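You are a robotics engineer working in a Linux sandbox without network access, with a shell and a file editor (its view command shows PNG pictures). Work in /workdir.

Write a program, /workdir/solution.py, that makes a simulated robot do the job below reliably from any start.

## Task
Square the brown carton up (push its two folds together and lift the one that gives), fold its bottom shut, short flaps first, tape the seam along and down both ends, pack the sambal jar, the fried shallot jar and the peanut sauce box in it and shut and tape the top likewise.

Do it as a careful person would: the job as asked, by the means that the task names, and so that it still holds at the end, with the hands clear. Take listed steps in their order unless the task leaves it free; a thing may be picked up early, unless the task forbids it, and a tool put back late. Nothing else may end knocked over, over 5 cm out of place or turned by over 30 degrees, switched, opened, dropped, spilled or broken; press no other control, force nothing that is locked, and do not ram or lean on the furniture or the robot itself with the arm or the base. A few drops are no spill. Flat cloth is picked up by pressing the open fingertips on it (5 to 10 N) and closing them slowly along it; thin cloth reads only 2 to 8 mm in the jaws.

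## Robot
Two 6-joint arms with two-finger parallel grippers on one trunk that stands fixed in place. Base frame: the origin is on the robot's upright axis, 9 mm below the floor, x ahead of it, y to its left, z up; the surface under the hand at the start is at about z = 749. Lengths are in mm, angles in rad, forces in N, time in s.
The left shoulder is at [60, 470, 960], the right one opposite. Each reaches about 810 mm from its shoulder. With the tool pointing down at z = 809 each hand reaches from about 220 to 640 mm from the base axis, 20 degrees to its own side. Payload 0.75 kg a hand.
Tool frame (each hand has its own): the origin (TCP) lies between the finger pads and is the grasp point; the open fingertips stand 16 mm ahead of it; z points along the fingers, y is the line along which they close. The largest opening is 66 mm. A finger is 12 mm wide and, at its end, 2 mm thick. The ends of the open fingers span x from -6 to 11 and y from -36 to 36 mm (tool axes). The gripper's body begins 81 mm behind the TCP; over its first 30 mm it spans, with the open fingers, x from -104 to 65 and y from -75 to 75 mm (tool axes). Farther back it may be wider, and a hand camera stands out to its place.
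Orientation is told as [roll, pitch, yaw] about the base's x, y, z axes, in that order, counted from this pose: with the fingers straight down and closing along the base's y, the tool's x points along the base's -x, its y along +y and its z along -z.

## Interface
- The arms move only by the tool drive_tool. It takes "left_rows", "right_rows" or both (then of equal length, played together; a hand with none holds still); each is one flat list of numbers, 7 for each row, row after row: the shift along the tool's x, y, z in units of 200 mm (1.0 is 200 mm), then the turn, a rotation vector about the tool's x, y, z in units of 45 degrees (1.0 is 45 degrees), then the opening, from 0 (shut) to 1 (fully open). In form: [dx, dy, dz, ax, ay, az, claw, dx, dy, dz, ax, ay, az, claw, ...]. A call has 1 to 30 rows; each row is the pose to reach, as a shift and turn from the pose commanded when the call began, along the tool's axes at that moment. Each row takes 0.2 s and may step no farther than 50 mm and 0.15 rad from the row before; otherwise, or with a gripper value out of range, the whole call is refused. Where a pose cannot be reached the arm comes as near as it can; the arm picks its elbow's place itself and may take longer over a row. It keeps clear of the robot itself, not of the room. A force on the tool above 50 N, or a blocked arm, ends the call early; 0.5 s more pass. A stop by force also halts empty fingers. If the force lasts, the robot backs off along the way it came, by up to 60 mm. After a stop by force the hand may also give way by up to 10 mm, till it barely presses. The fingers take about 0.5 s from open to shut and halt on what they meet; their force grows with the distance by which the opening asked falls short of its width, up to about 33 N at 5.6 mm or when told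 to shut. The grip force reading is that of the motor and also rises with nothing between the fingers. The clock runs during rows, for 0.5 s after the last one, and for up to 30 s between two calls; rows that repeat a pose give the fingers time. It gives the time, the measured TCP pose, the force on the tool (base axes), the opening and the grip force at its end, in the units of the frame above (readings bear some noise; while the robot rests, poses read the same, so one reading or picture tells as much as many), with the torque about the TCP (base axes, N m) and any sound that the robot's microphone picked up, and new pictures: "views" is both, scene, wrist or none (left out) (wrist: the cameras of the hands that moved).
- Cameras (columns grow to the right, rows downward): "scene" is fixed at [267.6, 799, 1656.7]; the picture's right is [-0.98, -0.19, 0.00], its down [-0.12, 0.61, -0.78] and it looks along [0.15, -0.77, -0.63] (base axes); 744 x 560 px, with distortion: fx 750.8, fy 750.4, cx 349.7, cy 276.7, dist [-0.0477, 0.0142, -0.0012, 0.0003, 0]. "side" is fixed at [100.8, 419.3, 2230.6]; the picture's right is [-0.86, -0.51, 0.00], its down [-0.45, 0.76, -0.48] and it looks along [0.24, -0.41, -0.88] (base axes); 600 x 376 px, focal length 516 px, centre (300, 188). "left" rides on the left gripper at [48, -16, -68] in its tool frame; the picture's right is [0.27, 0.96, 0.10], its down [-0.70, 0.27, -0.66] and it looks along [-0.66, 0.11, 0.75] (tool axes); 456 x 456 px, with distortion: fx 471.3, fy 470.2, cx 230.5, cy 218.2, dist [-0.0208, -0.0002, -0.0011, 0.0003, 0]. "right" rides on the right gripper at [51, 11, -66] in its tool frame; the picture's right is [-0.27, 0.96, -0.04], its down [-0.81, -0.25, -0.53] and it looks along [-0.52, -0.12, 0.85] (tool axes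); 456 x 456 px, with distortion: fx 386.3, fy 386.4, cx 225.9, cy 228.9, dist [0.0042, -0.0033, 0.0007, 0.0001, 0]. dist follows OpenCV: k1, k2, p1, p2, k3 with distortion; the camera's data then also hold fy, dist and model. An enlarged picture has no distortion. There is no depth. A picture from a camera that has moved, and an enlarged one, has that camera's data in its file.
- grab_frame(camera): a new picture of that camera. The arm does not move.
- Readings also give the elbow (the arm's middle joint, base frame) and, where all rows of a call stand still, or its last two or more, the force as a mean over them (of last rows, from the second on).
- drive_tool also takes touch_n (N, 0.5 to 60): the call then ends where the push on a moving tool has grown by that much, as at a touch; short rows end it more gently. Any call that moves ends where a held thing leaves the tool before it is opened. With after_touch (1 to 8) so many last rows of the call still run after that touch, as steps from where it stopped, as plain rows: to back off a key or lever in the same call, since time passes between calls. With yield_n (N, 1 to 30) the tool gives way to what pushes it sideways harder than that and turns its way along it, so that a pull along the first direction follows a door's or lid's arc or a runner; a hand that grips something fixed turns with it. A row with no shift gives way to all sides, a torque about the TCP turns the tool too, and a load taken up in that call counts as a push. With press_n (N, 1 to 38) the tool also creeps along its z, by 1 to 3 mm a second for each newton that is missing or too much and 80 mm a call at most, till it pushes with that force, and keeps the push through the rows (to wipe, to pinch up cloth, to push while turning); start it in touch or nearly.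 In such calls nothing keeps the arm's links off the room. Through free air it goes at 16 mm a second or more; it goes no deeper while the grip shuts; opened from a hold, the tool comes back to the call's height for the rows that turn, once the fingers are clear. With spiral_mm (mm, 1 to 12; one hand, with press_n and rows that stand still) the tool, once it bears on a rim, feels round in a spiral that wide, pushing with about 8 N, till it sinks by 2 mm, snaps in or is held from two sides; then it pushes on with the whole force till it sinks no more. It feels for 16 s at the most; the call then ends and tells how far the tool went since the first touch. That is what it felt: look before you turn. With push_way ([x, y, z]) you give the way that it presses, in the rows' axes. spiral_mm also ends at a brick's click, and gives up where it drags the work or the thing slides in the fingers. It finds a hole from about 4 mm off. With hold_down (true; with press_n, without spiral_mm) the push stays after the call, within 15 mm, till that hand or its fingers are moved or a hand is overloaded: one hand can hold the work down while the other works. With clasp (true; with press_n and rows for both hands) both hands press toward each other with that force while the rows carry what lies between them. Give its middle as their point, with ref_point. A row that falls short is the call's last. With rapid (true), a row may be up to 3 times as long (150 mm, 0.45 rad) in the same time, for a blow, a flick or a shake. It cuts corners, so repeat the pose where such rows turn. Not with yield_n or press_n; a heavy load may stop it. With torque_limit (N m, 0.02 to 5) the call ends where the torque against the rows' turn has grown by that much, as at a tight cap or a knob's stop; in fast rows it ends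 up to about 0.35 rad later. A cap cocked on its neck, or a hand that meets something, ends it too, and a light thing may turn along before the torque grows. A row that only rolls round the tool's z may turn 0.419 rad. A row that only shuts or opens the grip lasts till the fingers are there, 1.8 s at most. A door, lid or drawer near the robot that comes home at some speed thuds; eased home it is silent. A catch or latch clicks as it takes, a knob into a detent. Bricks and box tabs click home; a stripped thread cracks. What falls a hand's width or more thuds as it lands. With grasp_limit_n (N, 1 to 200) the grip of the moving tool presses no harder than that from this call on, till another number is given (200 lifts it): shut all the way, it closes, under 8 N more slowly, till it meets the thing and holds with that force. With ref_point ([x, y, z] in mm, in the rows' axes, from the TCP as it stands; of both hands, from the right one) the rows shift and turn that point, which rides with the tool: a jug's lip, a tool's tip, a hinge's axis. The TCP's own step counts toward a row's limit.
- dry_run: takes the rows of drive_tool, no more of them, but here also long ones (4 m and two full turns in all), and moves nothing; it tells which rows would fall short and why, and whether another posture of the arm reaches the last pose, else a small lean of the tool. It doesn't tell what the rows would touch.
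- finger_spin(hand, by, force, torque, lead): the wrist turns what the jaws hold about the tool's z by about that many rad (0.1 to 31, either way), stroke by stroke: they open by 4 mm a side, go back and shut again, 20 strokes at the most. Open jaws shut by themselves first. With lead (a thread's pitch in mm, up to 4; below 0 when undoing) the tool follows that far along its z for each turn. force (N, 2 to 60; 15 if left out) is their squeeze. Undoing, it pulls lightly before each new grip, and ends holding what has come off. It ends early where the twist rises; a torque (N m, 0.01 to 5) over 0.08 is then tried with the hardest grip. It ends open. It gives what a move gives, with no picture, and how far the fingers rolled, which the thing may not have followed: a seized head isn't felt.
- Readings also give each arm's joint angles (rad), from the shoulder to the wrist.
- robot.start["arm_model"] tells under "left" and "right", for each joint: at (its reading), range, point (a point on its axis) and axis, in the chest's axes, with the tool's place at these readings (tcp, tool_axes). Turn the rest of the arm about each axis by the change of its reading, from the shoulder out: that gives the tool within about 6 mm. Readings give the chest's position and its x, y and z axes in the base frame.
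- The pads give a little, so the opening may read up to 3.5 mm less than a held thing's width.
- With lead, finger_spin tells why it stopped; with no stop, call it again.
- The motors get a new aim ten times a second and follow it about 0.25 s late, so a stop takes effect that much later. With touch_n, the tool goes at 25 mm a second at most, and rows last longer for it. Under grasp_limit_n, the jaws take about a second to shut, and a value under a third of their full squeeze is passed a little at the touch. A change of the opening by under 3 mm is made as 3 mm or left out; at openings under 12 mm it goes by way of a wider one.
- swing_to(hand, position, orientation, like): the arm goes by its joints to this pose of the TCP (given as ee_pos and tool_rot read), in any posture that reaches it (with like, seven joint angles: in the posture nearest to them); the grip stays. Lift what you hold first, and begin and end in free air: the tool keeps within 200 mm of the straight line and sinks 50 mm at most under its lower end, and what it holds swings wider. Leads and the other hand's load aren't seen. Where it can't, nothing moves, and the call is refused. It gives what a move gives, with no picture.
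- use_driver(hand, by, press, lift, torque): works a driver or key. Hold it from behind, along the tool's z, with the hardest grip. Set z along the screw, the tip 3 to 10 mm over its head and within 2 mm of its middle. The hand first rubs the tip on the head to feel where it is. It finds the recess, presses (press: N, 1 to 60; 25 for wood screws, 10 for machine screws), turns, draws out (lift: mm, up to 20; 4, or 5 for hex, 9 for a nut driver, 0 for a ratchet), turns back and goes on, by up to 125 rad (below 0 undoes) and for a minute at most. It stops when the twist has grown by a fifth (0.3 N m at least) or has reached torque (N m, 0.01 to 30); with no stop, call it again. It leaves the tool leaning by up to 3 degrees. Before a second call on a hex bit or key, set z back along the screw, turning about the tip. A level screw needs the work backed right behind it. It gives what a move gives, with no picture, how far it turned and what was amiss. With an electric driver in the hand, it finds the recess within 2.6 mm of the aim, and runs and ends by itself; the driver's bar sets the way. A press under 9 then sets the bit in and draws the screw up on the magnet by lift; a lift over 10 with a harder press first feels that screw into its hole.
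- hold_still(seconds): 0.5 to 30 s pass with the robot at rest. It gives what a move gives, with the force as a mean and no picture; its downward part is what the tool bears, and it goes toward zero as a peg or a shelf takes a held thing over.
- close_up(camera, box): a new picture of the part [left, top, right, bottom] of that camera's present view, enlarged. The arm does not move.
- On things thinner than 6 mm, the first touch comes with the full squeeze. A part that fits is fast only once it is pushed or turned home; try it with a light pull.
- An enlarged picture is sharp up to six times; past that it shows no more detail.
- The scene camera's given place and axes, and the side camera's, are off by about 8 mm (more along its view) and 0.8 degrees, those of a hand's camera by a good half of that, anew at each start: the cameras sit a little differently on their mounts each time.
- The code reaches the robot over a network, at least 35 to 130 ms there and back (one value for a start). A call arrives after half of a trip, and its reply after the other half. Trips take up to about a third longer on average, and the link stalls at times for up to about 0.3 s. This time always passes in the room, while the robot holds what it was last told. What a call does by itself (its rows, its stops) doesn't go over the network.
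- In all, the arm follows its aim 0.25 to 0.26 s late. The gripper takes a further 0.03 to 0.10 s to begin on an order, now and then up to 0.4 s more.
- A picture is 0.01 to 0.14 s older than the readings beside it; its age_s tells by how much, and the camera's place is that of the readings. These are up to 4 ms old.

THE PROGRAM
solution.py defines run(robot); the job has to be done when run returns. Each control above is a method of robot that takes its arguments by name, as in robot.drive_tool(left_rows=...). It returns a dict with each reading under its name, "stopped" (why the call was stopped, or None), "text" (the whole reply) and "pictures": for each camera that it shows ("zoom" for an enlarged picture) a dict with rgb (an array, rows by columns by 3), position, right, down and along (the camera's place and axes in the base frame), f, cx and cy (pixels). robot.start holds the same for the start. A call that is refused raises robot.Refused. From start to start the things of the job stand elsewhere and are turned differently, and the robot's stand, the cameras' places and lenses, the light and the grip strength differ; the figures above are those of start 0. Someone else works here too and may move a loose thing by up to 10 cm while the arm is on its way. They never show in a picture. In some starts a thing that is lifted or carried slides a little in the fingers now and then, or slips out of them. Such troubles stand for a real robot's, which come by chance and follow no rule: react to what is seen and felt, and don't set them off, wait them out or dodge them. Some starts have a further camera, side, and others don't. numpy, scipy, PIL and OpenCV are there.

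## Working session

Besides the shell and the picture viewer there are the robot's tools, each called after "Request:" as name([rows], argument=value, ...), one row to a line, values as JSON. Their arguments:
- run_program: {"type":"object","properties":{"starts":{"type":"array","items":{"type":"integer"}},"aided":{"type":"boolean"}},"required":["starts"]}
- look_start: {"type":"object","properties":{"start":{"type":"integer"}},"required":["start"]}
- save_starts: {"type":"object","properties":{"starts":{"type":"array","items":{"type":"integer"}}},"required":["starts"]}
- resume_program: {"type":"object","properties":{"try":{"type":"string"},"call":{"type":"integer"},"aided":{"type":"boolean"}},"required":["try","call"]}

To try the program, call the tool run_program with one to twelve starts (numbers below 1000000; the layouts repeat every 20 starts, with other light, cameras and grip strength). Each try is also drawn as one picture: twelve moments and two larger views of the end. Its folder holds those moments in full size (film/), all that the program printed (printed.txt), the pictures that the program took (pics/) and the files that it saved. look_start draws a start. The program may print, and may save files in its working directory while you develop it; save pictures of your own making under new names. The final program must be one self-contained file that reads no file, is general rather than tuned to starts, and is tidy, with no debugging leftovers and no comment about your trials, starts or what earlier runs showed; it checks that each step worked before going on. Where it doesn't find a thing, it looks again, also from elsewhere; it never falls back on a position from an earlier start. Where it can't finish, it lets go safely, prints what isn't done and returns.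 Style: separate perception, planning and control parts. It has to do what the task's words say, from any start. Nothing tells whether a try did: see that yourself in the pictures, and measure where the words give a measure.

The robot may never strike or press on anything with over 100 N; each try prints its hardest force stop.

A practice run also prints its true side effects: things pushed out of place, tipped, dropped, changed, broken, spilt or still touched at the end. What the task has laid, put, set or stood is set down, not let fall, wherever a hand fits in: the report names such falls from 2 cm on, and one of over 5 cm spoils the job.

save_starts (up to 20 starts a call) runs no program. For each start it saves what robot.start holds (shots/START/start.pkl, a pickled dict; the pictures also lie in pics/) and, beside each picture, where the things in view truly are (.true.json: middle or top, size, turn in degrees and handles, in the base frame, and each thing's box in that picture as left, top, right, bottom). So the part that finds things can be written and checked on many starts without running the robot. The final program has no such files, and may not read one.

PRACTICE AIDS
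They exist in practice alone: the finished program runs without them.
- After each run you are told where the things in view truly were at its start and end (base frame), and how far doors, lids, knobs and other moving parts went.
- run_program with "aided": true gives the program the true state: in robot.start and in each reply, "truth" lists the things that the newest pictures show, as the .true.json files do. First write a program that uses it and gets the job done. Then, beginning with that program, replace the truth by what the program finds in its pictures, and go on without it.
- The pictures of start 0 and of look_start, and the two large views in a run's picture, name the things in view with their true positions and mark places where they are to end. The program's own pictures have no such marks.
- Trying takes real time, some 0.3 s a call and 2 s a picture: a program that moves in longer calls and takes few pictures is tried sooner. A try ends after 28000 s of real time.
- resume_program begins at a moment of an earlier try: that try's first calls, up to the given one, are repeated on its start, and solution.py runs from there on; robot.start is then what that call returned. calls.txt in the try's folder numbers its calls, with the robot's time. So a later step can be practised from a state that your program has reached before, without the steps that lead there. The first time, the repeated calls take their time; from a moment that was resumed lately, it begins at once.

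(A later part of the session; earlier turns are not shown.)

Request:
run_program(starts=[20,43,4,6,27,10,31,32,13,15,56,17], aided=true)

```text
start 20: the program ran to its end; ended at 555 s after 267 calls; force stops 0; side effects: carton is still touched; picture: runs/067_start20/film.png
truly, at the start (base frame, mm): brown carton middle [470.0, -225.0, 750.0], turned -113.0 degrees; sambal jar middle [459.0, 84.0, 785.0], turned -77.0 degrees; brown carton inside top [431.0, -209.0, 822.0], turned -113.0 degrees; fried shallot jar middle [437.0, -5.0, 785.0], turned -99.0 degrees; peanut sauce box middle [567.0, 11.0, 768.0], turned -53.0 degrees; brown carton back bottom flap middle [338.0, -321.0, 759.0], turned to 0.0 degrees (shut 90.0, open 0.0); brown carton back wall middle [415.0, -354.0, 759.0], turned to 178.0 degrees (shut 90.0, open 0.0); brown carton front bottom flap middle [393.0, -193.0, 750.0], turned to 0.0 degrees (shut 90.0, open 0.0); brown carton left bottom flap middle [408.0, -166.0, 757.0], turned to 0.0 degrees (shut 90.0, open 0.0); brown carton right bottom flap middle [330.0, -351.0, 753.0], turned to -0.0 degrees (shut 90.0, open 0.0); brown carton left wall middle [482.0, -198.0, 757.0], turned to 2.0 degrees (shut 90.0, open 0.0); brown carton right wall middle [403.0, -382.0, 753.0], turned to 2.0 degrees (shut 90.0, open 0.0); brown carton back top flap middle [492.0, -387.0, 759.0], turned to 0.0 degrees (shut 90.0, open 0.0); brown carton front top flap middle [547.0, -258.0, 750.0], turned to 0.0 degrees (shut 90.0, open 0.0); brown carton left top flap middle [555.0, -229.0, 757.0], turned to 0.0 degrees (shut 90.0, open 0.0); brown carton right top flap middle [477.0, -413.0, 753.0], turned to -0.0 degrees (shut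 90.0, open 0.0)
truly, at the end (base frame, mm): brown carton middle [230.0, 47.0, 837.0], turned -60.0 degrees; sambal jar middle [589.0, 214.0, 785.0], turned -55.0 degrees; brown carton inside top [274.0, 86.0, 896.0], turned -60.0 degrees; fried shallot jar middle [566.0, 310.0, 785.0], turned -65.0 degrees; peanut sauce box middle [443.0, 297.0, 768.0], turned -6.0 degrees; brown carton back bottom flap middle [334.0, 87.0, 960.0], turned to 0.1 degrees (shut 90.0, open 0.0); brown carton right bottom flap middle [320.0, -19.0, 954.0], turned to -0.4 degrees (shut 90.0, open 0.0); brown carton back wall middle [361.0, 85.0, 881.0], turned to 107.3 degrees (shut 90.0, open 0.0); brown carton left bottom flap middle [220.0, 153.0, 916.0], turned to 1.3 degrees (shut 90.0, open 0.0); brown carton right wall middle [346.0, -21.0, 878.0], turned to 72.7 degrees (shut 90.0, open 0.0); brown carton front bottom flap middle [202.0, 49.0, 916.0], turned to -1.2 degrees (shut 90.0, open 0.0); brown carton left wall middle [246.0, 152.0, 840.0], turned to 72.7 degrees (shut 90.0, open 0.0); brown carton right top flap middle [371.0, -23.0, 802.0], turned to 0.0 degrees (shut 90.0, open 0.0); brown carton back top flap middle [389.0, 83.0, 802.0], turned to -1.0 degrees (shut 90.0, open 0.0)
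truly, parts that move: brown carton back bottom flap turns from 90 (shut) to 0 (open) degrees: 0 at the start, -2.5 to 11 on the way, 0.1 at the end; brown carton back wall turns from 90 (shut) to 0 (open) degrees: 178 at the start, 45 to 178 on the way, 107.3 at the end; brown carton front bottom flap turns from 90 (shut) to 0 (open) degrees: 0 at the start, -2.5 to 0.1 on the way, -1.2 at the end; brown carton left bottom flap turns from 90 (shut) to 0 (open) degrees: 0 at the start, 0 to 4.7 on the way, 1.3 at the end; brown carton right bottom flap turns from 90 (shut) to 0 (open) degrees: -0 at the start, -0.7 to 6.1 on the way, -0.4 at the end; brown carton left wall turns from 90 (shut) to 0 (open) degrees: 2 at the start, 2 to 135 on the way, 72.7 at the end; brown carton right wall turns from 90 (shut) to 0 (open) degrees: 2 at the start, 2 to 135 on the way, 72.7 at the end; brown carton back top flap turns from 90 (shut) to 0 (open) degrees: 0 at the start, -1 to 0.3 on the way, -1 at the end

start 43: the program ran to its end; ended at 798 s after 417 calls; force stops 0; side effects: none; picture: runs/067_start43/film.png
truly, at the start (base frame, mm): brown carton middle [388.0, 18.0, 748.0], turned -61.0 degrees; sambal jar middle [327.0, 201.0, 783.0], turned -98.0 degrees; brown carton inside top [351.0, -2.0, 819.0], turned -61.0 degrees; fried shallot jar middle [276.0, 249.0, 783.0], turned -99.0 degrees; peanut sauce box middle [472.0, 241.0, 766.0], turned 111.0 degrees; brown carton left bottom flap middle [303.0, 6.0, 754.0], turned to 0.0 degrees (shut 90.0, open 0.0); brown carton front bottom flap middle [314.0, -23.0, 748.0], turned to 0.0 degrees (shut 90.0, open 0.0); brown carton left wall middle [373.0, 44.0, 754.0], turned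 to 2.0 degrees (shut 90.0, open 0.0); brown carton left top flap middle [443.0, 83.0, 754.0], turned to 0.0 degrees (shut 90.0, open 0.0); brown carton back bottom flap middle [382.0, -145.0, 757.0], turned to 0.0 degrees (shut 90.0, open 0.0); brown carton front top flap middle [461.0, 58.0, 748.0], turned to 0.0 degrees (shut 90.0, open 0.0); brown carton back wall middle [455.0, -105.0, 757.0], turned to 178.0 degrees (shut 90.0, open 0.0); brown carton right bottom flap middle [400.0, -170.0, 750.0], turned to -0.0 degrees (shut 90.0, open 0.0); brown carton right wall middle [470.0, -131.0, 750.0], turned to 2.0 degrees (shut 90.0, open 0.0); brown carton back top flap middle [529.0, -64.0, 757.0], turned to 0.0 degrees (shut 90.0, open 0.0); checked tea towel middle [552.0, 524.0, 769.0], its own corners [[517.0, 593.0, 747.0], [633.0, 598.0, 747.0], [559.0, 464.0, 747.0], [419.0, 485.0, 747.0]], 21% lying open
truly, at the end (base frame, mm): brown carton middle [348.0, -97.0, 865.0], turned -64.0 degrees; sambal jar middle [319.0, 329.0, 783.0], turned -51.0 degrees; brown carton inside top [412.0, -66.0, 907.0], turned -64.0 degrees; fried shallot jar middle [276.0, 249.0, 783.0], turned -99.0 degrees; peanut sauce box middle [507.0, 269.0, 766.0], turned -171.0 degrees; red tape gun middle [429.0, -598.0, 775.0], turned 19.0 degrees; brown carton left bottom flap middle [383.0, -6.0, 909.0], turned to 90.0 degrees (shut 90.0, open 0.0); brown carton left wall middle [367.0, 26.0, 865.0], turned to 89.8 degrees (shut 90.0, open 0.0); brown carton back bottom flap middle [445.0, -50.0, 913.0], turned to 90.3 degrees (shut 90.0, open 0.0); brown carton back wall middle [477.0, -34.0, 865.0], turned to 90.2 degrees (shut 90.0, open 0.0); checked tea towel middle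 [552.0, 524.0, 769.0], its own corners [[517.0, 593.0, 747.0], [633.0, 598.0, 747.0], [559.0, 464.0, 747.0], [419.0, 485.0, 747.0]], 21% lying open; brown carton front bottom flap middle [380.0, -82.0, 913.0], turned to 90.3 degrees (shut 90.0, open 0.0)
truly, parts that move: brown carton left bottom flap turns from 90 (shut) to 0 (open) degrees: 0 at the start, 0 to 98.7 on the way, 90 at the end; brown carton front bottom flap turns from 90 (shut) to 0 (open) degrees: 0 at the start, 0 to 90.4 on the way, 90.3 at the end; brown carton left wall turns from 90 (shut) to 0 (open) degrees: 2 at the start, 2 to 135 on the way, 89.8 at the end; brown carton left top flap turns from 90 (shut) to 0 (open) degrees: 0 at the start, 0 to 0 on the way, -0 at the end; brown carton back bottom flap turns from 90 (shut) to 0 (open) degrees: 0 at the start, 0 to 90.3 on the way, 90.3 at the end; brown carton front top flap turns from 90 (shut) to 0 (open) degrees: 0 at the start, -1.1 to 3.5 on the way, 1.3 at the end; brown carton back wall turns from 90 (shut) to 0 (open) degrees: 178 at the start, 45 to 178 on the way, 90.2 at the end; brown carton right bottom flap turns from 90 (shut) to 0 (open) degrees: -0 at the start, -0 to 99 on the way, 90 at the end

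start 4: the program ran to its end; ended at 539 s after 245 calls; force stops 0; side effects: carton front bottom is still touched; picture: runs/067_start4/film.png
truly, at the start (base frame, mm): brown carton middle [438.0, -217.0, 751.0], turned -86.0 degrees; sambal jar middle [454.0, 25.0, 786.0], turned -90.0 degrees; brown carton inside top [396.0, -219.0, 823.0], turned -86.0 degrees; fried shallot jar middle [457.0, 158.0, 786.0], turned -119.0 degrees; peanut sauce box middle [579.0, 29.0, 769.0], turned 149.0 degrees; brown carton back wall middle [447.0, -356.0, 760.0], turned to 178.0 degrees (shut 90.0, open 0.0); brown carton back bottom flap middle [363.0, -361.0, 760.0], turned to 0.0 degrees (shut 90.0, open 0.0); brown carton back top flap middle [531.0, -351.0, 760.0], turned to 0.0 degrees (shut 90.0, open 0.0); brown carton front bottom flap middle [355.0, -222.0, 751.0], turned to 0.0 degrees (shut 90.0, open 0.0); brown carton left wall middle [437.0, -187.0, 757.0], turned to 2.0 degrees (shut 90.0, open 0.0); brown carton left bottom flap middle [357.0, -191.0, 757.0], turned to 0.0 degrees (shut 90.0, open 0.0); brown carton front top flap middle [522.0, -211.0, 751.0], turned to 0.0 degrees (shut 90.0, open 0.0); brown carton left top flap middle [516.0, -182.0, 757.0], turned to 0.0 degrees (shut 90.0, open 0.0); red tape gun middle [456.0, -635.0, 778.0], turned -25.0 degrees; carton leaflet middle [786.0, -236.0, 882.0], turned -117.0 degrees
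truly, at the end (base frame, mm): brown carton middle [297.0, 32.0, 810.0], turned -68.0 degrees; sambal jar middle [564.0, 254.0, 786.0], turned -66.0 degrees; brown carton inside top [273.0, -24.0, 868.0], turned -68.0 degrees; fried shallot jar middle [529.0, 336.0, 786.0], turned -97.0 degrees; peanut sauce box middle [423.0, 301.0, 769.0], turned 174.0 degrees; brown carton left top flap middle [367.0, 71.0, 885.0], turned to 1.6 degrees (shut 90.0, open 0.0); brown carton back wall middle [348.0, -98.0, 839.0], turned to 132.9 degrees (shut 90.0, open 0.0); brown carton back top flap middle [426.0, -67.0, 839.0], turned to 0.9 degrees (shut 90.0, open 0.0); brown carton left wall middle [293.0, 42.0, 886.0], turned to 47.1 degrees (shut 90.0, open 0.0); brown carton back bottom flap middle [270.0, -129.0, 838.0], turned to 1.5 degrees (shut 90.0, open 0.0); brown carton left bottom flap middle [218.0, 12.0, 885.0], turned to 1.4 degrees (shut 90.0, open 0.0); brown carton front top flap middle [375.0, 62.0, 810.0], turned to 0.0 degrees (shut 90.0, open 0.0); brown carton right wall middle [352.0, -109.0, 763.0], turned to 47.1 degrees (shut 90.0, open 0.0); brown carton right top flap middle [426.0, -79.0, 764.0], turned to 0.9 degrees (shut 90.0, open 0.0)
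truly, parts that move: brown carton back wall turns from 90 (shut) to 0 (open) degrees: 178 at the start, 45 to 178 on the way, 132.9 at the end; brown carton back bottom flap turns from 90 (shut) to 0 (open) degrees: 0 at the start, -2.6 to 1.6 on the way, 1.5 at the end; brown carton back top flap turns from 90 (shut) to 0 (open) degrees: 0 at the start, -0.1 to 0.9 on the way, 0.9 at the end; brown carton front bottom flap turns from 90 (shut) to 0 (open) degrees: 0 at the start, -2.9 to 0.6 on the way, 0.6 at the end; brown carton left wall turns from 90 (shut) to 0 (open) degrees: 2 at the start, 2 to 135 on the way, 47.1 at the end; brown carton left bottom flap turns from 90 (shut) to 0 (open) degrees: 0 at the start, 0 to 5.3 on the way, 1.4 at the end; brown carton front top flap turns from 90 (shut) to 0 (open) degrees: 0 at the start, -0.2 to 2.8 on the way, 0 at the end; brown carton left top flap turns from 90 (shut) to 0 (open) degrees: 0 at the start, 0 to 3.9 on the way, 1.6 at the end

start 6: the program ran to its end; ended at 1000 s after 526 calls; force stops 0; side effects: none; picture: runs/067_start6/film.png
truly, at the start (base frame, mm): brown carton middle [421.0, -303.0, 733.0], turned -120.0 degrees; sambal jar middle [389.0, 61.0, 768.0], turned -95.0 degrees; brown carton inside top [384.0, -282.0, 805.0], turned -120.0 degrees; fried shallot jar middle [373.0, -49.0, 768.0], turned -75.0 degrees; peanut sauce box middle [512.0, -50.0, 751.0], turned 99.0 degrees; brown carton back wall middle [350.0, -424.0, 742.0], turned to 178.0 degrees (shut 90.0, open 0.0); brown carton back top flap middle [423.0, -466.0, 742.0], turned to 0.0 degrees (shut 90.0, open 0.0); brown carton back bottom flap middle [278.0, -382.0, 742.0], turned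 to 0.0 degrees (shut 90.0, open 0.0); brown carton left wall middle [436.0, -277.0, 739.0], turned to 2.0 degrees (shut 90.0, open 0.0); brown carton front top flap middle [493.0, -345.0, 733.0], turned to 0.0 degrees (shut 90.0, open 0.0); brown carton front bottom flap middle [348.0, -261.0, 733.0], turned to 0.0 degrees (shut 90.0, open 0.0); brown carton left top flap middle [505.0, -317.0, 739.0], turned to 0.0 degrees (shut 90.0, open 0.0); brown carton left bottom flap middle [366.0, -237.0, 739.0], turned to 0.0 degrees (shut 90.0, open 0.0); carton leaflet middle [737.0, -420.0, 864.0], turned -116.0 degrees; red tape gun middle [345.0, -708.0, 760.0], turned -47.0 degrees
truly, at the end (base frame, mm): brown carton middle [358.0, -107.0, 850.0], turned -59.0 degrees; sambal jar middle [498.0, 296.0, 768.0], turned -66.0 degrees; brown carton inside top [419.0, -70.0, 892.0], turned -59.0 degrees; fried shallot jar middle [561.0, 234.0, 768.0], turned -42.0 degrees; peanut sauce box middle [391.0, 295.0, 751.0], turned 168.0 degrees; red tape gun middle [373.0, -722.0, 760.0], turned -47.0 degrees; brown carton left bottom flap middle [385.0, -13.0, 894.0], turned to 90.0 degrees (shut 90.0, open 0.0); brown carton left wall middle [366.0, 17.0, 850.0], turned to 89.8 degrees (shut 90.0, open 0.0)
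truly, parts that move: brown carton back wall turns from 90 (shut) to 0 (open) degrees: 178 at the start, 45 to 178 on the way, 90.2 at the end; brown carton back top flap turns from 90 (shut) to 0 (open) degrees: 0 at the start, -2 to 1.7 on the way, -0.8 at the end; brown carton back bottom flap turns from 90 (shut) to 0 (open) degrees: 0 at the start, 0 to 90.3 on the way, 90.3 at the end; brown carton left wall turns from 90 (shut) to 0 (open) degrees: 2 at the start, 2 to 135 on the way, 89.8 at the end; brown carton front top flap turns from 90 (shut) to 0 (open) degrees: 0 at the start, -1.1 to 2.3 on the way, 0.9 at the end; brown carton front bottom flap turns from 90 (shut) to 0 (open) degrees: 0 at the start, 0 to 90.3 on the way, 90.3 at the end; brown carton left top flap turns from 90 (shut) to 0 (open) degrees: 0 at the start, 0 to 0 on the way, -0 at the end; brown carton left bottom flap turns from 90 (shut) to 0 (open) degrees: 0 at the start, 0 to 99.2 on the way, 90 at the end

start 27: the program ran to its end; ended at 226 s after 114 calls; force stops 0; side effects: none; picture: runs/067_start27/film.png
truly, at the start (base frame, mm): brown carton middle [512.0, -233.0, 744.0], turned -97.0 degrees; sambal jar middle [480.0, 160.0, 777.0], turned -151.0 degrees; brown carton inside top [470.0, -228.0, 816.0], turned -97.0 degrees; fried shallot jar middle [423.0, 6.0, 777.0], turned -118.0 degrees; peanut sauce box middle [560.0, 37.0, 762.0], turned 111.0 degrees; brown carton front bottom flap middle [429.0, -222.0, 744.0], turned to 0.0 degrees (shut 90.0, open 0.0); brown carton left bottom flap middle [437.0, -193.0, 751.0], turned to 0.0 degrees (shut 90.0, open 0.0); brown carton back bottom flap middle [411.0, -361.0, 753.0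], turned to 0.0 degrees (shut 90.0, open 0.0); brown carton left wall middle [516.0, -203.0, 751.0], turned to 2.0 degrees (shut 90.0, open 0.0); brown carton back wall middle [495.0, -372.0, 753.0], turned to 178.0 degrees (shut 90.0, open 0.0); brown carton left top flap middle [595.0, -213.0, 751.0], turned to 0.0 degrees (shut 90.0, open 0.0); brown carton front top flap middle [595.0, -244.0, 744.0], turned to 0.0 degrees (shut 90.0, open 0.0); brown carton back top flap middle [578.0, -382.0, 753.0], turned to 0.0 degrees (shut 90.0, open 0.0); red tape gun middle [500.0, -546.0, 771.0], turned -10.0 degrees
truly, at the end (base frame, mm): brown carton middle [512.0, -233.0, 744.0], turned -97.0 degrees; sambal jar middle [593.0, 212.0, 777.0], turned -141.0 degrees; brown carton inside top [470.0, -228.0, 816.0], turned -97.0 degrees; fried shallot jar middle [528.0, 229.0, 770.0], turned -11.0 degrees; peanut sauce box middle [560.0, 37.0, 762.0], turned 111.0 degrees; red tape gun middle [500.0, -546.0, 771.0], turned -10.0 degrees; brown carton right bottom flap middle [411.0, -392.0, 747.0], turned to -0.0 degrees (shut 90.0, open 0.0); brown carton right wall middle [491.0, -402.0, 747.0], turned to 2.0 degrees (shut 90.0, open 0.0); brown carton back bottom flap middle [411.0, -361.0, 753.0], turned to 0.0 degrees (shut 90.0, open 0.0); brown carton back wall middle [495.0, -372.0, 753.0], turned to 178.0 degrees (shut 90.0, open 0.0); brown carton right top flap middle [570.0, -412.0, 747.0], turned to -0.0 degrees (shut 90.0, open 0.0); brown carton back top flap middle [578.0, -382.0, 753.0], turned to 0.0 degrees (shut 90.0, open 0.0); brown carton front bottom flap middle [429.0, -222.0, 744.0], turned to 0.0 degrees (shut 90.0, open 0.0); brown carton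 left bottom flap middle [437.0, -193.0, 751.0], turned to 0.0 degrees (shut 90.0, open 0.0); brown carton front top flap middle [595.0, -244.0, 744.0], turned to 0.0 degrees (shut 90.0, open 0.0); brown carton left wall middle [516.0, -203.0, 751.0], turned to 2.0 degrees (shut 90.0, open 0.0)
truly, parts that move: brown carton front bottom flap turns from 90 (shut) to 0 (open) degrees: 0 at the start, 0 to 0 on the way, 0 at the end; brown carton left bottom flap turns from 90 (shut) to 0 (open) degrees: 0 at the start, 0 to 0 on the way, 0 at the end; brown carton back bottom flap turns from 90 (shut) to 0 (open) degrees: 0 at the start, 0 to 0 on the way, 0 at the end; brown carton left wall turns from 90 (shut) to 0 (open) degrees: 2 at the start, 2 to 2 on the way, 2 at the end; brown carton back wall turns from 90 (shut) to 0 (open) degrees: 178 at the start, 178 to 178 on the way, 178 at the end; brown carton left top flap turns from 90 (shut) to 0 (open) degrees: 0 at the start, 0 to 0 on the way, 0 at the end; brown carton front top flap turns from 90 (shut) to 0 (open) degrees: 0 at the start, 0 to 0 on the way, 0 at the end; brown carton back top flap turns from 90 (shut) to 0 (open) degrees: 0 at the start, 0 to 0 on the way, 0 at the end

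start 10: the program ran to its end; ended at 1501 s after 805 calls; force stops 0; side effects: none; picture: runs/067_start10/film.png
truly, at the start (base frame, mm): brown carton middle [448.0, -195.0, 740.0], turned -82.0 degrees; sambal jar middle [406.0, -7.0, 775.0], turned -87.0 degrees; brown carton inside top [407.0, -200.0, 812.0], turned -82.0 degrees; fried shallot jar middle [386.0, 179.0, 775.0], turned -113.0 degrees; peanut sauce box middle [515.0, 17.0, 757.0], turned 171.0 degrees; brown carton left bottom flap middle [365.0, -176.0, 746.0], turned to 0.0 degrees (shut 90.0, open 0.0); brown carton left wall middle [444.0, -165.0, 746.0], turned to 2.0 degrees (shut 90.0, open 0.0); brown carton front bottom flap middle [365.0, -206.0, 740.0], turned to 0.0 degrees (shut 90.0, open 0.0); brown carton left top flap middle [524.0, -154.0, 746.0], turned to 0.0 degrees (shut 90.0, open 0.0); brown carton back bottom flap middle [384.0, -345.0, 749.0], turned to 0.0 degrees (shut 90.0, open 0.0); brown carton front top flap middle [531.0, -183.0, 740.0], turned to 0.0 degrees (shut 90.0, open 0.0); brown carton back wall middle [467.0, -333.0, 749.0], turned to 178.0 degrees (shut 90.0, open 0.0); brown carton back top flap middle [550.0, -322.0, 749.0], turned to 0.0 degrees (shut 90.0, open 0.0)
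truly, at the end (base frame, mm): brown carton middle [490.0, 16.0, 788.0], turned -88.0 degrees; sambal jar middle [403.0, -56.0, 783.0], turned -153.0 degrees; fried shallot jar middle [400.0, 78.0, 783.0], turned 21.0 degrees; peanut sauce box middle [405.0, 14.0, 760.0], turned 2.0 degrees; red tape gun middle [470.0, -598.0, 767.0], turned 7.0 degrees
truly, parts that move: brown carton left bottom flap turns from 90 (shut) to 0 (open) degrees: 0 at the start, 0 to 99 on the way, 89.7 at the end; brown carton left wall turns from 90 (shut) to 0 (open) degrees: 2 at the start, 2 to 135 on the way, 89.8 at the end; brown carton front bottom flap turns from 90 (shut) to 0 (open) degrees: 0 at the start, 0 to 90.4 on the way, 90 at the end; brown carton left top flap turns from 90 (shut) to 0 (open) degrees: 0 at the start, 0 to 99.1 on the way, 89.9 at the end; brown carton back bottom flap turns from 90 (shut) to 0 (open) degrees: 0 at the start, 0 to 90.3 on the way, 90 at the end; brown carton front top flap turns from 90 (shut) to 0 (open) degrees: 0 at the start, -0.9 to 90.3 on the way, 90.3 at the end; brown carton back wall turns from 90 (shut) to 0 (open) degrees: 178 at the start, 45 to 178 on the way, 90.2 at the end; brown carton back top flap turns from 90 (shut) to 0 (open) degrees: 0 at the start, -104 to 90.4 on the way, 90.3 at the end

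start 31: the program ran to its end; ended at 572 s after 302 calls; force stops 0; side effects: none; picture: runs/067_start31/film.png
truly, at the start (base frame, mm): brown carton middle [401.0, -71.0, 749.0], turned -68.0 degrees; sambal jar middle [391.0, 219.0, 785.0], turned -80.0 degrees; brown carton inside top [362.0, -87.0, 821.0], turned -68.0 degrees; fried shallot jar middle [372.0, 146.0, 785.0], turned -81.0 degrees; peanut sauce box middle [507.0, 186.0, 768.0], turned 49.0 degrees; brown carton left bottom flap middle [316.0, -73.0, 756.0], turned to 0.0 degrees (shut 90.0, open 0.0); brown carton front bottom flap middle [324.0, -102.0, 749.0], turned to 0.0 degrees (shut 90.0, open 0.0); brown carton left wall middle [390.0, -43.0, 756.0], turned to 2.0 degrees (shut 90.0, open 0.0); brown carton back bottom flap middle [376.0, -232.0, 758.0], turned to 0.0 degrees (shut 90.0, open 0.0); brown carton left top flap middle [464.0, -13.0, 756.0], turned to 0.0 degrees (shut 90.0, open 0.0); brown carton back wall middle [453.0, -201.0, 758.0], turned to 178.0 degrees (shut 90.0, open 0.0); brown carton front top flap middle [479.0, -40.0, 749.0], turned to 0.0 degrees (shut 90.0, open 0.0); brown carton back top flap middle [531.0, -170.0, 758.0], turned to 0.0 degrees (shut 90.0, open 0.0)
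truly, at the end (base frame, mm): brown carton middle [272.0, 75.0, 867.0], turned -81.0 degrees; sambal jar middle [499.0, 382.0, 785.0], turned -24.0 degrees; brown carton inside top [343.0, 86.0, 909.0], turned -81.0 degrees; fried shallot jar middle [318.0, 301.0, 785.0], turned -67.0 degrees; peanut sauce box middle [534.0, 264.0, 768.0], turned 1.0 degrees; brown carton left bottom flap middle [328.0, 166.0, 947.0], turned to 0.3 degrees (shut 90.0, open 0.0); brown carton back bottom flap middle [414.0, 55.0, 950.0], turned to 0.3 degrees (shut 90.0, open 0.0); brown carton left wall middle [328.0, 166.0, 867.0], turned to 72.6 degrees (shut 90.0, open 0.0); red tape gun middle [522.0, -502.0, 777.0], turned -2.0 degrees; brown carton front bottom flap middle [273.0, 75.0, 950.0], turned to 1.2 degrees (shut 90.0, open 0.0); brown carton back wall middle [414.0, 55.0, 867.0], turned to 107.4 degrees (shut 90.0, open 0.0); brown carton left top flap middle [328.0, 166.0, 787.0], turned to -0.0 degrees (shut 90.0, open 0.0); brown carton right bottom flap middle [359.0, -36.0, 947.0], turned to -0.0 degrees (shut 90.0, open 0.0); checked tea towel middle [696.0, 407.0, 770.0], its own corners [[673.0, 481.0, 748.0], [787.0, 468.0, 748.0], [695.0, 347.0, 748.0], [559.0, 389.0, 748.0]], 21% lying open; brown carton back top flap middle [414.0, 55.0, 783.0], turned to 1.0 degrees (shut 90.0, open 0.0); brown carton right wall middle [359.0, -36.0, 867.0], turned to 72.6 degrees (shut 90.0, open 0.0)
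truly, parts that move: brown carton left bottom flap turns from 90 (shut) to 0 (open) degrees: 0 at the start, 0 to 4.8 on the way, 0.3 at the end; brown carton front bottom flap turns from 90 (shut) to 0 (open) degrees: 0 at the start, -2.6 to 1.2 on the way, 1.2 at the end; brown carton left wall turns from 90 (shut) to 0 (open) degrees: 2 at the start, 2 to 135 on the way, 72.6 at the end; brown carton back bottom flap turns from 90 (shut) to 0 (open) degrees: 0 at the start, -2.8 to 1.5 on the way, 0.3 at the end; brown carton left top flap turns from 90 (shut) to 0 (open) degrees: 0 at the start, 0 to 0 on the way, -0 at the end; brown carton back wall turns from 90 (shut) to 0 (open) degrees: 178 at the start, 45 to 178 on the way, 107.4 at the end; brown carton front top flap turns from 90 (shut) to 0 (open) degrees: 0 at the start, -2.4 to 0.4 on the way, -0.3 at the end; brown carton back top flap turns from 90 (shut) to 0 (open) degrees: 0 at the start, -0.1 to 2.6 on the way, 1 at the end

start 32: the program ran to its end; ended at 512 s after 269 calls; force stops 0; side effects: none; picture: runs/067_start32/film.png
truly, at the start (base frame, mm): brown carton middle [336.0, -326.0, 740.0], turned -97.0 degrees; sambal jar middle [313.0, -93.0, 774.0], turned -83.0 degrees; brown carton inside top [294.0, -321.0, 812.0], turned -97.0 degrees; fried shallot jar middle [337.0, 57.0, 774.0], turned -127.0 degrees; peanut sauce box middle [454.0, -33.0, 759.0], turned -122.0 degrees; brown carton left wall middle [339.0, -296.0, 746.0], turned to 2.0 degrees (shut 90.0, open 0.0); brown carton left bottom flap middle [260.0, -287.0, 746.0], turned to 0.0 degrees (shut 90.0, open 0.0); brown carton front bottom flap middle [253.0, -316.0, 740.0],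 turned to 0.0 degrees (shut 90.0, open 0.0); brown carton left top flap middle [419.0, -305.0, 746.0], turned to 0.0 degrees (shut 90.0, open 0.0); brown carton back wall middle [320.0, -465.0, 749.0], turned to 178.0 degrees (shut 90.0, open 0.0); brown carton front top flap middle [419.0, -336.0, 740.0], turned to 0.0 degrees (shut 90.0, open 0.0); brown carton back bottom flap middle [237.0, -455.0, 749.0], turned to 0.0 degrees (shut 90.0, open 0.0); brown carton back top flap middle [403.0, -475.0, 749.0], turned to 0.0 degrees (shut 90.0, open 0.0)
truly, at the end (base frame, mm): brown carton middle [336.0, -326.0, 740.0], turned -97.0 degrees; sambal jar middle [503.0, 239.0, 774.0], turned -44.0 degrees; brown carton inside top [294.0, -321.0, 812.0], turned -97.0 degrees; fried shallot jar middle [530.0, 35.0, 774.0], turned -111.0 degrees; peanut sauce box middle [454.0, -33.0, 759.0], turned -122.0 degrees; red tape gun middle [307.0, -756.0, 767.0], turned 32.0 degrees; brown carton right wall middle [316.0, -495.0, 742.0], turned to 2.0 degrees (shut 90.0, open 0.0); brown carton right bottom flap middle [237.0, -486.0, 742.0], turned to -0.0 degrees (shut 90.0, open 0.0); brown carton back wall middle [320.0, -465.0, 749.0], turned to 178.0 degrees (shut 90.0, open 0.0); brown carton right top flap middle [396.0, -504.0, 742.0], turned to -0.0 degrees (shut 90.0, open 0.0); brown carton back bottom flap middle [237.0, -455.0, 749.0], turned to 0.0 degrees (shut 90.0, open 0.0); brown carton back top flap middle [403.0, -475.0, 749.0], turned to 0.0 degrees (shut 90.0, open 0.0)
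truly, parts that move: brown carton left wall turns from 90 (shut) to 0 (open) degrees: 2 at the start, 2 to 2 on the way, 2 at the end; brown carton left bottom flap turns from 90 (shut) to 0 (open) degrees: 0 at the start, 0 to 0 on the way, 0 at the end; brown carton front bottom flap turns from 90 (shut) to 0 (open) degrees: 0 at the start, 0 to 0 on the way, 0 at the end; brown carton left top flap turns from 90 (shut) to 0 (open) degrees: 0 at the start, 0 to 0 on the way, 0 at the end; brown carton back wall turns from 90 (shut) to 0 (open) degrees: 178 at the start, 178 to 178 on the way, 178 at the end; brown carton front top flap turns from 90 (shut) to 0 (open) degrees: 0 at the start, 0 to 0 on the way, 0 at the end; brown carton back bottom flap turns from 90 (shut) to 0 (open) degrees: 0 at the start, 0 to 0 on the way, 0 at the end; brown carton back top flap turns from 90 (shut) to 0 (open) degrees: 0 at the start, 0 to 0 on the way, 0 at the end

start 13: the program ran to its end; ended at 457 s after 271 calls; force stops 0; side effects: none; picture: runs/067_start13/film.png
truly, at the start (base frame, mm): brown carton middle [448.0, -126.0, 748.0], turned -114.0 degrees; sambal jar middle [492.0, 226.0, 784.0], turned -111.0 degrees; brown carton inside top [409.0, -108.0, 819.0], turned -114.0 degrees; fried shallot jar middle [443.0, 150.0, 784.0], turned -112.0 degrees; peanut sauce box middle [613.0, 175.0, 767.0], turned -124.0 degrees; brown carton back wall middle [390.0, -253.0, 756.0], turned to 178.0 degrees (shut 90.0, open 0.0); brown carton front bottom flap middle [371.0, -91.0, 748.0], turned to 0.0 degrees (shut 90.0, open 0.0); brown carton back bottom flap middle [313.0, -218.0, 756.0], turned to 0.0 degrees (shut 90.0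, open 0.0); brown carton left bottom flap middle [387.0, -65.0, 754.0], turned to 0.0 degrees (shut 90.0, open 0.0); brown carton left wall middle [460.0, -98.0, 754.0], turned to 2.0 degrees (shut 90.0, open 0.0); brown carton front top flap middle [524.0, -160.0, 748.0], turned to 0.0 degrees (shut 90.0, open 0.0); brown carton back top flap middle [466.0, -288.0, 756.0], turned to 0.0 degrees (shut 90.0, open 0.0); brown carton left top flap middle [533.0, -131.0, 754.0], turned to 0.0 degrees (shut 90.0, open 0.0); red tape gun middle [440.0, -474.0, 775.0], turned 24.0 degrees
truly, at the end (base frame, mm): brown carton middle [448.0, -126.0, 748.0], turned -114.0 degrees; sambal jar middle [566.0, 260.0, 784.0], turned -164.0 degrees; brown carton inside top [409.0, -108.0, 819.0], turned -114.0 degrees; fried shallot jar middle [532.0, 356.0, 784.0], turned -85.0 degrees; peanut sauce box middle [541.0, 103.0, 767.0], turned -123.0 degrees; red tape gun middle [440.0, -474.0, 775.0], turned 24.0 degrees; brown carton right top flap middle [450.0, -313.0, 750.0], turned to -0.0 degrees (shut 90.0, open 0.0); brown carton right wall middle [377.0, -281.0, 750.0], turned to 2.0 degrees (shut 90.0, open 0.0); brown carton back top flap middle [466.0, -288.0, 756.0], turned to 0.0 degrees (shut 90.0, open 0.0); brown carton back wall middle [390.0, -253.0, 756.0], turned to 178.0 degrees (shut 90.0, open 0.0); brown carton left bottom flap middle [387.0, -65.0, 754.0], turned to 0.0 degrees (shut 90.0, open 0.0)
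truly, parts that move: brown carton back wall turns from 90 (shut) to 0 (open) degrees: 178 at the start, 178 to 178 on the way, 178 at the end; brown carton front bottom flap turns from 90 (shut) to 0 (open) degrees: 0 at the start, 0 to 0 on the way, 0 at the end; brown carton back bottom flap turns from 90 (shut) to 0 (open) degrees: 0 at the start, 0 to 0 on the way, 0 at the end; brown carton left bottom flap turns from 90 (shut) to 0 (open) degrees: 0 at the start, 0 to 0 on the way, 0 at the end; brown carton left wall turns from 90 (shut) to 0 (open) degrees: 2 at the start, 2 to 2 on the way, 2 at the end; brown carton front top flap turns from 90 (shut) to 0 (open) degrees: 0 at the start, 0 to 0 on the way, 0 at the end; brown carton back top flap turns from 90 (shut) to 0 (open) degrees: 0 at the start, 0 to 0 on the way, 0 at the end; brown carton left top flap turns from 90 (shut) to 0 (open) degrees: 0 at the start, 0 to 0 on the way, 0 at the end

start 15: the program ran to its end; ended at 864 s after 383 calls; force stops 0; side effects: none; picture: runs/067_start15/film.png
truly, at the start (base frame, mm): sambal jar middle [359.0, 69.0, 779.0], turned -94.0 degrees; brown carton inside top [383.0, -124.0, 815.0], turned -111.0 degrees; fried shallot jar middle [355.0, 146.0, 779.0], turned -79.0 degrees; peanut sauce box middle [479.0, 29.0, 761.0], turned -70.0 degrees; brown carton back top flap middle [451.0, -299.0, 752.0], turned to 0.0 degrees (shut 90.0, open 0.0); brown carton back wall middle [372.0, -269.0, 752.0], turned to 178.0 degrees (shut 90.0, open 0.0); brown carton right top flap middle [436.0, -326.0, 746.0], turned to -0.0 degrees (shut 90.0, open 0.0); brown carton right wall middle [361.0, -298.0, 746.0], turned to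 2.0 degrees (shut 90.0, open 0.0); brown carton left bottom flap middle [358.0, -82.0, 750.0], turned to 0.0 degrees (shut 90.0, open 0.0); brown carton back bottom flap middle [294.0, -239.0, 752.0], turned to 0.0 degrees (shut 90.0, open 0.0); brown carton right bottom flap middle [287.0, -269.0, 746.0], turned to -0.0 degrees (shut 90.0, open 0.0); brown carton front top flap middle [501.0, -169.0, 743.0], turned to 0.0 degrees (shut 90.0, open 0.0); brown carton left top flap middle [508.0, -139.0, 750.0], turned to 0.0 degrees (shut 90.0, open 0.0); brown carton left wall middle [433.0, -110.0, 750.0], turned to 2.0 degrees (shut 90.0, open 0.0); brown carton front bottom flap middle [344.0, -109.0, 743.0], turned to 0.0 degrees (shut 90.0, open 0.0); red tape gun middle [407.0, -567.0, 771.0], turned 2.0 degrees
truly, at the end (base frame, mm): brown carton middle [301.0, 143.0, 888.0], turned -75.0 degrees; sambal jar middle [300.0, 282.0, 779.0], turned -79.0 degrees; brown carton inside top [375.0, 148.0, 927.0], turned -75.0 degrees; fried shallot jar middle [322.0, 381.0, 779.0], turned -50.0 degrees; peanut sauce box middle [453.0, 297.0, 761.0], turned -2.0 degrees; brown carton back bottom flap middle [410.0, 155.0, 932.0], turned to 90.2 degrees (shut 90.0, open 0.0); brown carton left bottom flap middle [358.0, 206.0, 953.0], turned to 89.8 degrees (shut 90.0, open 0.0); brown carton front bottom flap middle [340.0, 136.0, 932.0], turned to 90.2 degrees (shut 90.0, open 0.0); brown carton right bottom flap middle [391.0, 87.0, 905.0], turned to 89.8 degrees (shut 90.0, open 0.0); brown carton back wall middle [440.0, 181.0, 888.0], turned to 90.4 degrees (shut 90.0, open 0.0); brown carton left wall middle [346.0, 254.0, 924.0], turned to 89.6 degrees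 (shut 90.0, open 0.0); brown carton right wall middle [396.0, 70.0, 851.0], turned to 89.6 degrees (shut 90.0, open 0.0); brown carton left top flap middle [338.0, 281.0, 849.0], turned to -0.1 degrees (shut 90.0, open 0.0); brown carton front top flap middle [294.0, 173.0, 809.0], turned to 1.2 degrees (shut 90.0, open 0.0); brown carton right top flap middle [389.0, 98.0, 776.0], turned to -0.1 degrees (shut 90.0, open 0.0)
truly, parts that move: brown carton back top flap turns from 90 (shut) to 0 (open) degrees: 0 at the start, -3.8 to 0.9 on the way, 0.7 at the end; brown carton back wall turns from 90 (shut) to 0 (open) degrees: 178 at the start, 45 to 178 on the way, 90.4 at the end; brown carton right top flap turns from 90 (shut) to 0 (open) degrees: -0 at the start, -0.1 to -0 on the way, -0.1 at the end; brown carton right wall turns from 90 (shut) to 0 (open) degrees: 2 at the start, 2 to 135 on the way, 89.6 at the end; brown carton left bottom flap turns from 90 (shut) to 0 (open) degrees: 0 at the start, 0 to 99.2 on the way, 89.8 at the end; brown carton back bottom flap turns from 90 (shut) to 0 (open) degrees: 0 at the start, 0 to 90.3 on the way, 90.2 at the end; brown carton right bottom flap turns from 90 (shut) to 0 (open) degrees: -0 at the start, -0 to 99.1 on the way, 89.8 at the end; brown carton front top flap turns from 90 (shut) to 0 (open) degrees: 0 at the start, 0 to 4.2 on the way, 1.2 at the end

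start 56: the program ran to its end; ended at 1487 s after 790 calls; force stops 0; side effects: none; picture: runs/067_start56/film.png
truly, at the start (base frame, mm): brown carton middle [334.0, -54.0, 735.0], turned -73.0 degrees; sambal jar middle [294.0, 131.0, 771.0], turned -112.0 degrees; brown carton inside top [294.0, -66.0, 806.0], turned -73.0 degrees; fried shallot jar middle [309.0, 214.0, 771.0], turned -96.0 degrees; peanut sauce box middle [433.0, 152.0, 754.0], turned 26.0 degrees; brown carton left wall middle [326.0, -25.0, 741.0], turned to 2.0 degrees (shut 90.0, open 0.0); brown carton left top flap middle [402.0, -2.0, 741.0], turned to 0.0 degrees (shut 90.0, open 0.0); brown carton left bottom flap middle [249.0, -49.0, 741.0], turned to 0.0 degrees (shut 90.0, open 0.0); brown carton front bottom flap middle [254.0, -78.0, 735.0], turned to 0.0 degrees (shut 90.0, open 0.0); brown carton back bottom flap middle [295.0, -212.0, 743.0], turned to 0.0 degrees (shut 90.0, open 0.0); brown carton front top flap middle [414.0, -30.0, 735.0], turned to 0.0 degrees (shut 90.0, open 0.0); brown carton back wall middle [375.0, -188.0, 743.0], turned to 178.0 degrees (shut 90.0, open 0.0); brown carton right bottom flap middle [308.0, -240.0, 737.0], turned to -0.0 degrees (shut 90.0, open 0.0); brown carton right wall middle [384.0, -217.0, 737.0], turned to 2.0 degrees (shut 90.0, open 0.0); brown carton back top flap middle [455.0, -163.0, 743.0], turned to 0.0 degrees (shut 90.0, open 0.0); brown carton right top flap middle [460.0, -193.0, 737.0], turned to -0.0 degrees (shut 90.0, open 0.0)
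truly, at the end (base frame, mm): brown carton middle [489.0, 22.0, 783.0], turned -87.0 degrees; sambal jar middle [404.0, -45.0, 779.0], turned -136.0 degrees; brown carton inside top [417.0, 19.0, 741.0], turned -87.0 degrees; fried shallot jar middle [397.0, 81.0, 779.0], turned 43.0 degrees; peanut sauce box middle [408.0, 15.0, 758.0], turned -177.0 degrees; red tape gun middle [455.0, -563.0, 762.0], turned 34.0 degrees
truly, parts that move: brown carton left wall turns from 90 (shut) to 0 (open) degrees: 2 at the start, 2 to 134.9 on the way, 89.8 at the end; brown carton left top flap turns from 90 (shut) to 0 (open) degrees: 0 at the start, -0.6 to 97.6 on the way, 89.9 at the end; brown carton left bottom flap turns from 90 (shut) to 0 (open) degrees: 0 at the start, 0 to 99.1 on the way, 89.7 at the end; brown carton front bottom flap turns from 90 (shut) to 0 (open) degrees: 0 at the start, 0 to 90.4 on the way, 90 at the end; brown carton back bottom flap turns from 90 (shut) to 0 (open) degrees: 0 at the start, 0 to 90.3 on the way, 90 at the end; brown carton front top flap turns from 90 (shut) to 0 (open) degrees: 0 at the start, -1.8 to 90.3 on the way, 90.3 at the end; brown carton back wall turns from 90 (shut) to 0 (open) degrees: 178 at the start, 45.1 to 178 on the way, 90.2 at the end; brown carton right bottom flap turns from 90 (shut) to 0 (open) degrees: -0 at the start, -0 to 98.9 on the way, 89.7 at the end

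start 17: the program ran to its end; ended at 711 s after 336 calls; force stops 0; side effects: none; picture: runs/067_start17/film.png
truly, at the start (base frame, mm): brown carton middle [378.0, -187.0, 740.0], turned -95.0 degrees; sambal jar middle [343.0, 73.0, 775.0], turned -76.0 degrees; brown carton inside top [336.0, -183.0, 811.0], turned -95.0 degrees; fried shallot jar middle [319.0, -8.0, 775.0], turned -98.0 degrees; peanut sauce box middle [469.0, 96.0, 759.0], turned -124.0 degrees; brown carton back wall middle [365.0, -327.0, 748.0], turned to 178.0 degrees (shut 90.0, open 0.0); brown carton back bottom flap middle [282.0, -319.0, 748.0], turned to 0.0 degrees (shut 90.0, open 0.0); brown carton back top flap middle [449.0, -334.0, 748.0], turned to 0.0 degrees (shut 90.0, open 0.0); brown carton left bottom flap middle [301.0, -150.0, 746.0], turned to 0.0 degrees (shut 90.0, open 0.0); brown carton front bottom flap middle [295.0, -180.0, 740.0], turned to 0.0 degrees (shut 90.0, open 0.0); brown carton left wall middle [381.0, -157.0, 746.0], turned to 2.0 degrees (shut 90.0, open 0.0); brown carton front top flap middle [462.0, -195.0, 740.0], turned to 0.0 degrees (shut 90.0, open 0.0); brown carton left top flap middle [461.0, -165.0, 746.0], turned to 0.0 degrees (shut 90.0, open 0.0); red tape gun middle [386.0, -606.0, 767.0], turned 5.0 degrees
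truly, at the end (base frame, mm): brown carton middle [399.0, 115.0, 740.0], turned -64.0 degrees; sambal jar middle [284.0, 255.0, 775.0], turned -65.0 degrees; fried shallot jar middle [324.0, 336.0, 775.0], turned -63.0 degrees; peanut sauce box middle [426.0, 306.0, 759.0], turned 0.0 degrees; brown carton back bottom flap middle [354.0, 16.0, 864.0], turned to 1.4 degrees (shut 90.0, open 0.0); brown carton back top flap middle [504.0, 89.0, 865.0], turned to 0.7 degrees (shut 90.0, open 0.0); brown carton back wall middle [429.0, 53.0, 865.0], turned to 119.6 degrees (shut 90.0, open 0.0); brown carton right bottom flap middle [387.0, -43.0, 801.0], turned to -1.3 degrees (shut 90.0, open 0.0); brown carton left top flap middle [442.0, 210.0, 803.0], turned to 0.0 degrees (shut 90.0, open 0.0); brown carton left wall middle [370.0, 175.0, 803.0], turned to 60.4 degrees (shut 90.0, open 0.0); brown carton right wall middle [458.0, -8.0, 802.0], turned to 60.4 degrees (shut 90.0, open 0.0); brown carton left bottom flap middle [298.0, 140.0, 803.0], turned to 1.4 degrees (shut 90.0, open 0.0); brown carton right top flap middle [530.0, 27.0, 801.0], turned to 0.0 degrees (shut 90.0, open 0.0)
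truly, parts that move: brown carton back wall turns from 90 (shut) to 0 (open) degrees: 178 at the start, 45 to 178 on the way, 119.6 at the end; brown carton back bottom flap turns from 90 (shut) to 0 (open) degrees: 0 at the start, -2.8 to 10.1 on the way, 1.4 at the end; brown carton back top flap turns from 90 (shut) to 0 (open) degrees: 0 at the start, -0.1 to 4.7 on the way, 0.7 at the end; brown carton left bottom flap turns from 90 (shut) to 0 (open) degrees: 0 at the start, 0 to 4.9 on the way, 1.4 at the end; brown carton front bottom flap turns from 90 (shut) to 0 (open) degrees: 0 at the start, -2.6 to 1.3 on the way, 1.3 at the end; brown carton left wall turns from 90 (shut) to 0 (open) degrees: 2 at the start, 2 to 135 on the way, 60.4 at the end; brown carton front top flap turns from 90 (shut) to 0 (open) degrees: 0 at the start, -4 to 1.1 on the way, 1.1 at the end; brown carton left top flap turns from 90 (shut) to 0 (open) degrees: 0 at the start, 0 to 0 on the way, 0 at the end
```

```bash
cd /workdir; for R in $(ls runs | tail -12); do echo "== $R $(tail -1 runs/$R/log.txt | cut -c1-60)"; grep -E "Trying|FAILED|@|!!" runs/$R/log.txt | grep -v "heard" | cut -c1-200 | head -8; done
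```

```text
== 067_start10 803-805 stand_clear 5s   
  @100 [('carry', 2291), ('check_good', 2198), ('_confirm', 2194)] C(448,-195,812) y-82 t90 s88 f(0,0,0,0)
Trying to set the goods aside: the peanut sauce box is not where it was
  @130 [('bring_nearer', 2720), ('pull_box', 2275), ('check_good', 2198)] C(448,-195,812) y-82 t90 s88 f(0,0,0,0)
Trying to set the goods aside: the peanut sauce box is not where it was
  !! 516 ['stopped in row 5 (left hand): the held thing left the tool; the commanded pose is now the measured one']
  @516 [('carry', 2297), ('move', 530), ('play', 513)] C(420,14,788) y-88 t0 s0 f(0,0,0,-62)
Trying to pack the jars and the box: stopped in row 5 (left hand): the held thing left the tool; the commanded pose is now the measured one
== 067_start13 59-269 set the goods aside FAILED Trouble('3 tries to set th
  @135 [('carry', 2289), ('begin', 2242), ('require', 28)] C(448,-126,820) y-114 t90 s88 f(0,0,0,0)
Trying to set the goods aside: the left hand cannot reach its work
  @185 [('bring_nearer', 2720), ('pull_box', 2275), ('check_good', 2198)] C(448,-126,820) y-114 t90 s88 f(0,0,0,0)
Trying to set the goods aside: the peanut sauce box is not where it was
  @249 [('carry', 2289), ('begin', 2242), ('require', 28)] C(448,-126,820) y-115 t90 s88 f(0,0,0,0)
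Trying to set the goods aside: the left hand cannot reach its work
59-269 set the goods aside FAILED Trouble('3 tries to set the goods aside failed') [('require', 28)] C(448,-126,820) y-114 t90 s88 f(0,0,0,0)
== 067_start15 242-381 tape its bottom FAILED Trouble('the carton is not to
  @361 [('find_carton', 2180)] C(371,162,888) y-75 t21 s0 f(90,90,90,90)
Trying to tape its bottom: the carton is not to be seen
242-381 tape its bottom FAILED Trouble('the carton is not to be seen') [('review', 2183), ('find_carton', 2180)] C(371,162,888) y-75 t21 s0 f(90,90,90,90)
== 067_start17 198-334 fold its bottom shut FAILED Trouble('the carton is n
  @239 [('fold_flaps', 2474), ('lay_flat', 2452), ('require', 28)] C(350,97,859) y-81 t1 s17 f(2,2,0,1)
Trying to fold its bottom shut: a long flap does not go down
  !! 309 ['stopped in row 7 (right hand): the held thing left the tool; the commanded pose is now the measured one']
  @309 [('fold_flaps', 2467), ('both', 2431), ('move', 530)] C(399,115,811) y-64 t90 s30 f(-1,1,1,1)
Trying to fold its bottom shut: stopped in row 7 (right hand): the held thing left the tool; the commanded pose is now the measured one
198-334 fold its bottom shut FAILED Trouble('the carton is not to be seen') [('review', 2183), ('find_carton', 2180)] C(399,115,811) y-64 t90 s30 f(-1,1,1,1)
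== 067_start20 198-265 fold its bottom shut FAILED Trouble('the carton is n
  @240 [('fold_flaps', 2474), ('lay_flat', 2452), ('require', 28)] C(335,81,865) y-74 t2 s17 f(0,10,1,-1)
Trying to fold its bottom shut: a long flap does not go down
198-265 fold its bottom shut FAILED Trouble('the carton is not to be seen') [('review', 2183), ('find_carton', 2180)] C(288,85,856) y-60 t19 s17 f(0,0,1,-1)
== 067_start27 61-112 set the goods aside FAILED Trouble('the sambal jar or
  @85 [('carry', 2301), ('begin', 2245), ('travel', 1638)] C(512,-233,816) y-97 t90 s88 f(0,0,0,0)
Trying to set the goods aside: stopped in row 8 (left hand): the held thing left the tool; the commanded pose is now the measured one
61-112 set the goods aside FAILED Trouble('the sambal jar or the fried shallot jar is not to be seen') [('review', 2184), ('find_goods', 2134), ('find_jars', 2146), ('_search', 2078), ('require', 28)]
== 067_start31 193-300 fold its bottom shut FAILED Trouble('3 tries to fold
  @236 [('fold_flaps', 2474), ('lay_flat', 2452), ('require', 28)] C(343,82,871) y-80 t3 s17 f(6,0,0,1)
Trying to fold its bottom shut: a long flap does not go down
  @260 [('bring_carton', 2747), ('shift_carton', 2416), ('clasp_carton', 2399)] C(343,86,867) y-81 t0 s17 f(0,0,0,1)
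Trying to fold its bottom shut: the left hand cannot reach its work
  @280 [('bring_carton', 2747), ('shift_carton', 2416), ('clasp_carton', 2399)] C(343,86,867) y-81 t0 s17 f(0,0,0,1)
Trying to fold its bottom shut: the left hand cannot reach its work
193-300 fold its bottom shut FAILED Trouble('3 tries to fold its bottom shut failed') [('require', 28)] C(343,86,867) y-81 t0 s17 f(0,0,0,1)
== 067_start32 61-267 set the goods aside FAILED Trouble('3 tries to set th
  @102 [('carry', 2287), ('require', 28)] C(336,-326,812) y-97 t90 s88 f(0,0,0,0)
Trying to set the goods aside: the fried shallot jar cannot be set down where it should
  @180 [('carry', 2287), ('require', 28)] C(336,-326,812) y-97 t90 s88 f(0,0,0,0)
Trying to set the goods aside: the fried shallot jar cannot be set down where it should
  @246 [('carry', 2287), ('require', 28)] C(336,-326,812) y-97 t90 s88 f(0,0,0,0)
Trying to set the goods aside: the fried shallot jar cannot be set down where it should
61-267 set the goods aside FAILED Trouble('3 tries to set the goods aside failed') [('require', 28)] C(336,-326,812) y-97 t90 s88 f(0,0,0,0)
== 067_start4 191-243 fold its bottom shut FAILED Trouble('the carton is n
  @219 [('fold_flaps', 2471), ('lay_flat', 2452), ('require', 28)] C(318,-24,873) y-68 t90 s46 f(0,2,1,1)
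Trying to fold its bottom shut: a long flap does not go down
191-243 fold its bottom shut FAILED Trouble('the carton is not to be seen') [('review', 2183), ('find_carton', 2180)] C(312,-8,868) y-68 t90 s43 f(0,2,1,1)
== 067_start43 358-415 stand it upright FAILED Trouble('3 tries to stand it
  @359 [('clasp_carton', 2399), ('begin', 2245), ('travel', 1638)] C(412,-65,865) y-64 t0 s0 f(90,90,90,90)
Trying to stand it upright: the left arm finds no free way
  @378 [('clasp_carton', 2399), ('begin', 2245), ('travel', 1638)] C(412,-65,865) y-64 t0 s0 f(90,90,90,90)
Trying to stand it upright: the left arm finds no free way
  @397 [('clasp_carton', 2399), ('begin', 2245), ('travel', 1638)] C(412,-65,865) y-64 t0 s0 f(90,90,90,90)
Trying to stand it upright: the left arm finds no free way
358-415 stand it upright FAILED Trouble('3 tries to stand it upright failed') [('require', 28)] C(412,-65,865) y-64 t0 s0 f(90,90,90,90)
== 067_start56 788-790 stand_clear 4s   
  @470 [('carry', 2291), ('check_good', 2198), ('_confirm', 2194)] C(412,21,783) y-86 t0 s0 f(0,0,0,-61)
Trying to pack the jars and the box: the sambal jar is not where it was
  !! 710 ['stopped in row 10 (right hand): the held thing left the tool; the commanded pose is now the measured one']
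  @710 [('tape_seam', 2564), ('move', 530), ('play', 513)] C(409,-54,783) y-63 t0 s0 f(90,90,90,90)
Trying to tape its top: stopped in row 10 (right hand): the held thing left the tool; the commanded pose is now the measured one
== 067_start6 237-524 tape its bottom FAILED Trouble('3 tries to tape its 
  @312 [('tape_seam', 2554), ('run_tape', 2625), ('lay', 2611)] C(382,-11,850) y-64 t0 s0 f(87,52,87,52)
Trying to tape its bottom: a way of the right hand is out of its reach
  @403 [('tape_seam', 2554), ('run_tape', 2625), ('lay', 2612)] C(411,-68,850) y-64 t0 s0 f(87,52,87,52)
Trying to tape its bottom: the tape does not take
  @503 [('tape_seam', 2554), ('run_tape', 2636), ('lay', 2612)] C(419,-69,850) y-58 t0 s0 f(90,90,90,90)
Trying to tape its bottom: the tape does not take
237-524 tape its bottom FAILED Trouble('3 tries to tape its bottom failed') [('require', 28)] C(419,-69,850) y-58 t0 s0 f(90,90,90,90)
```

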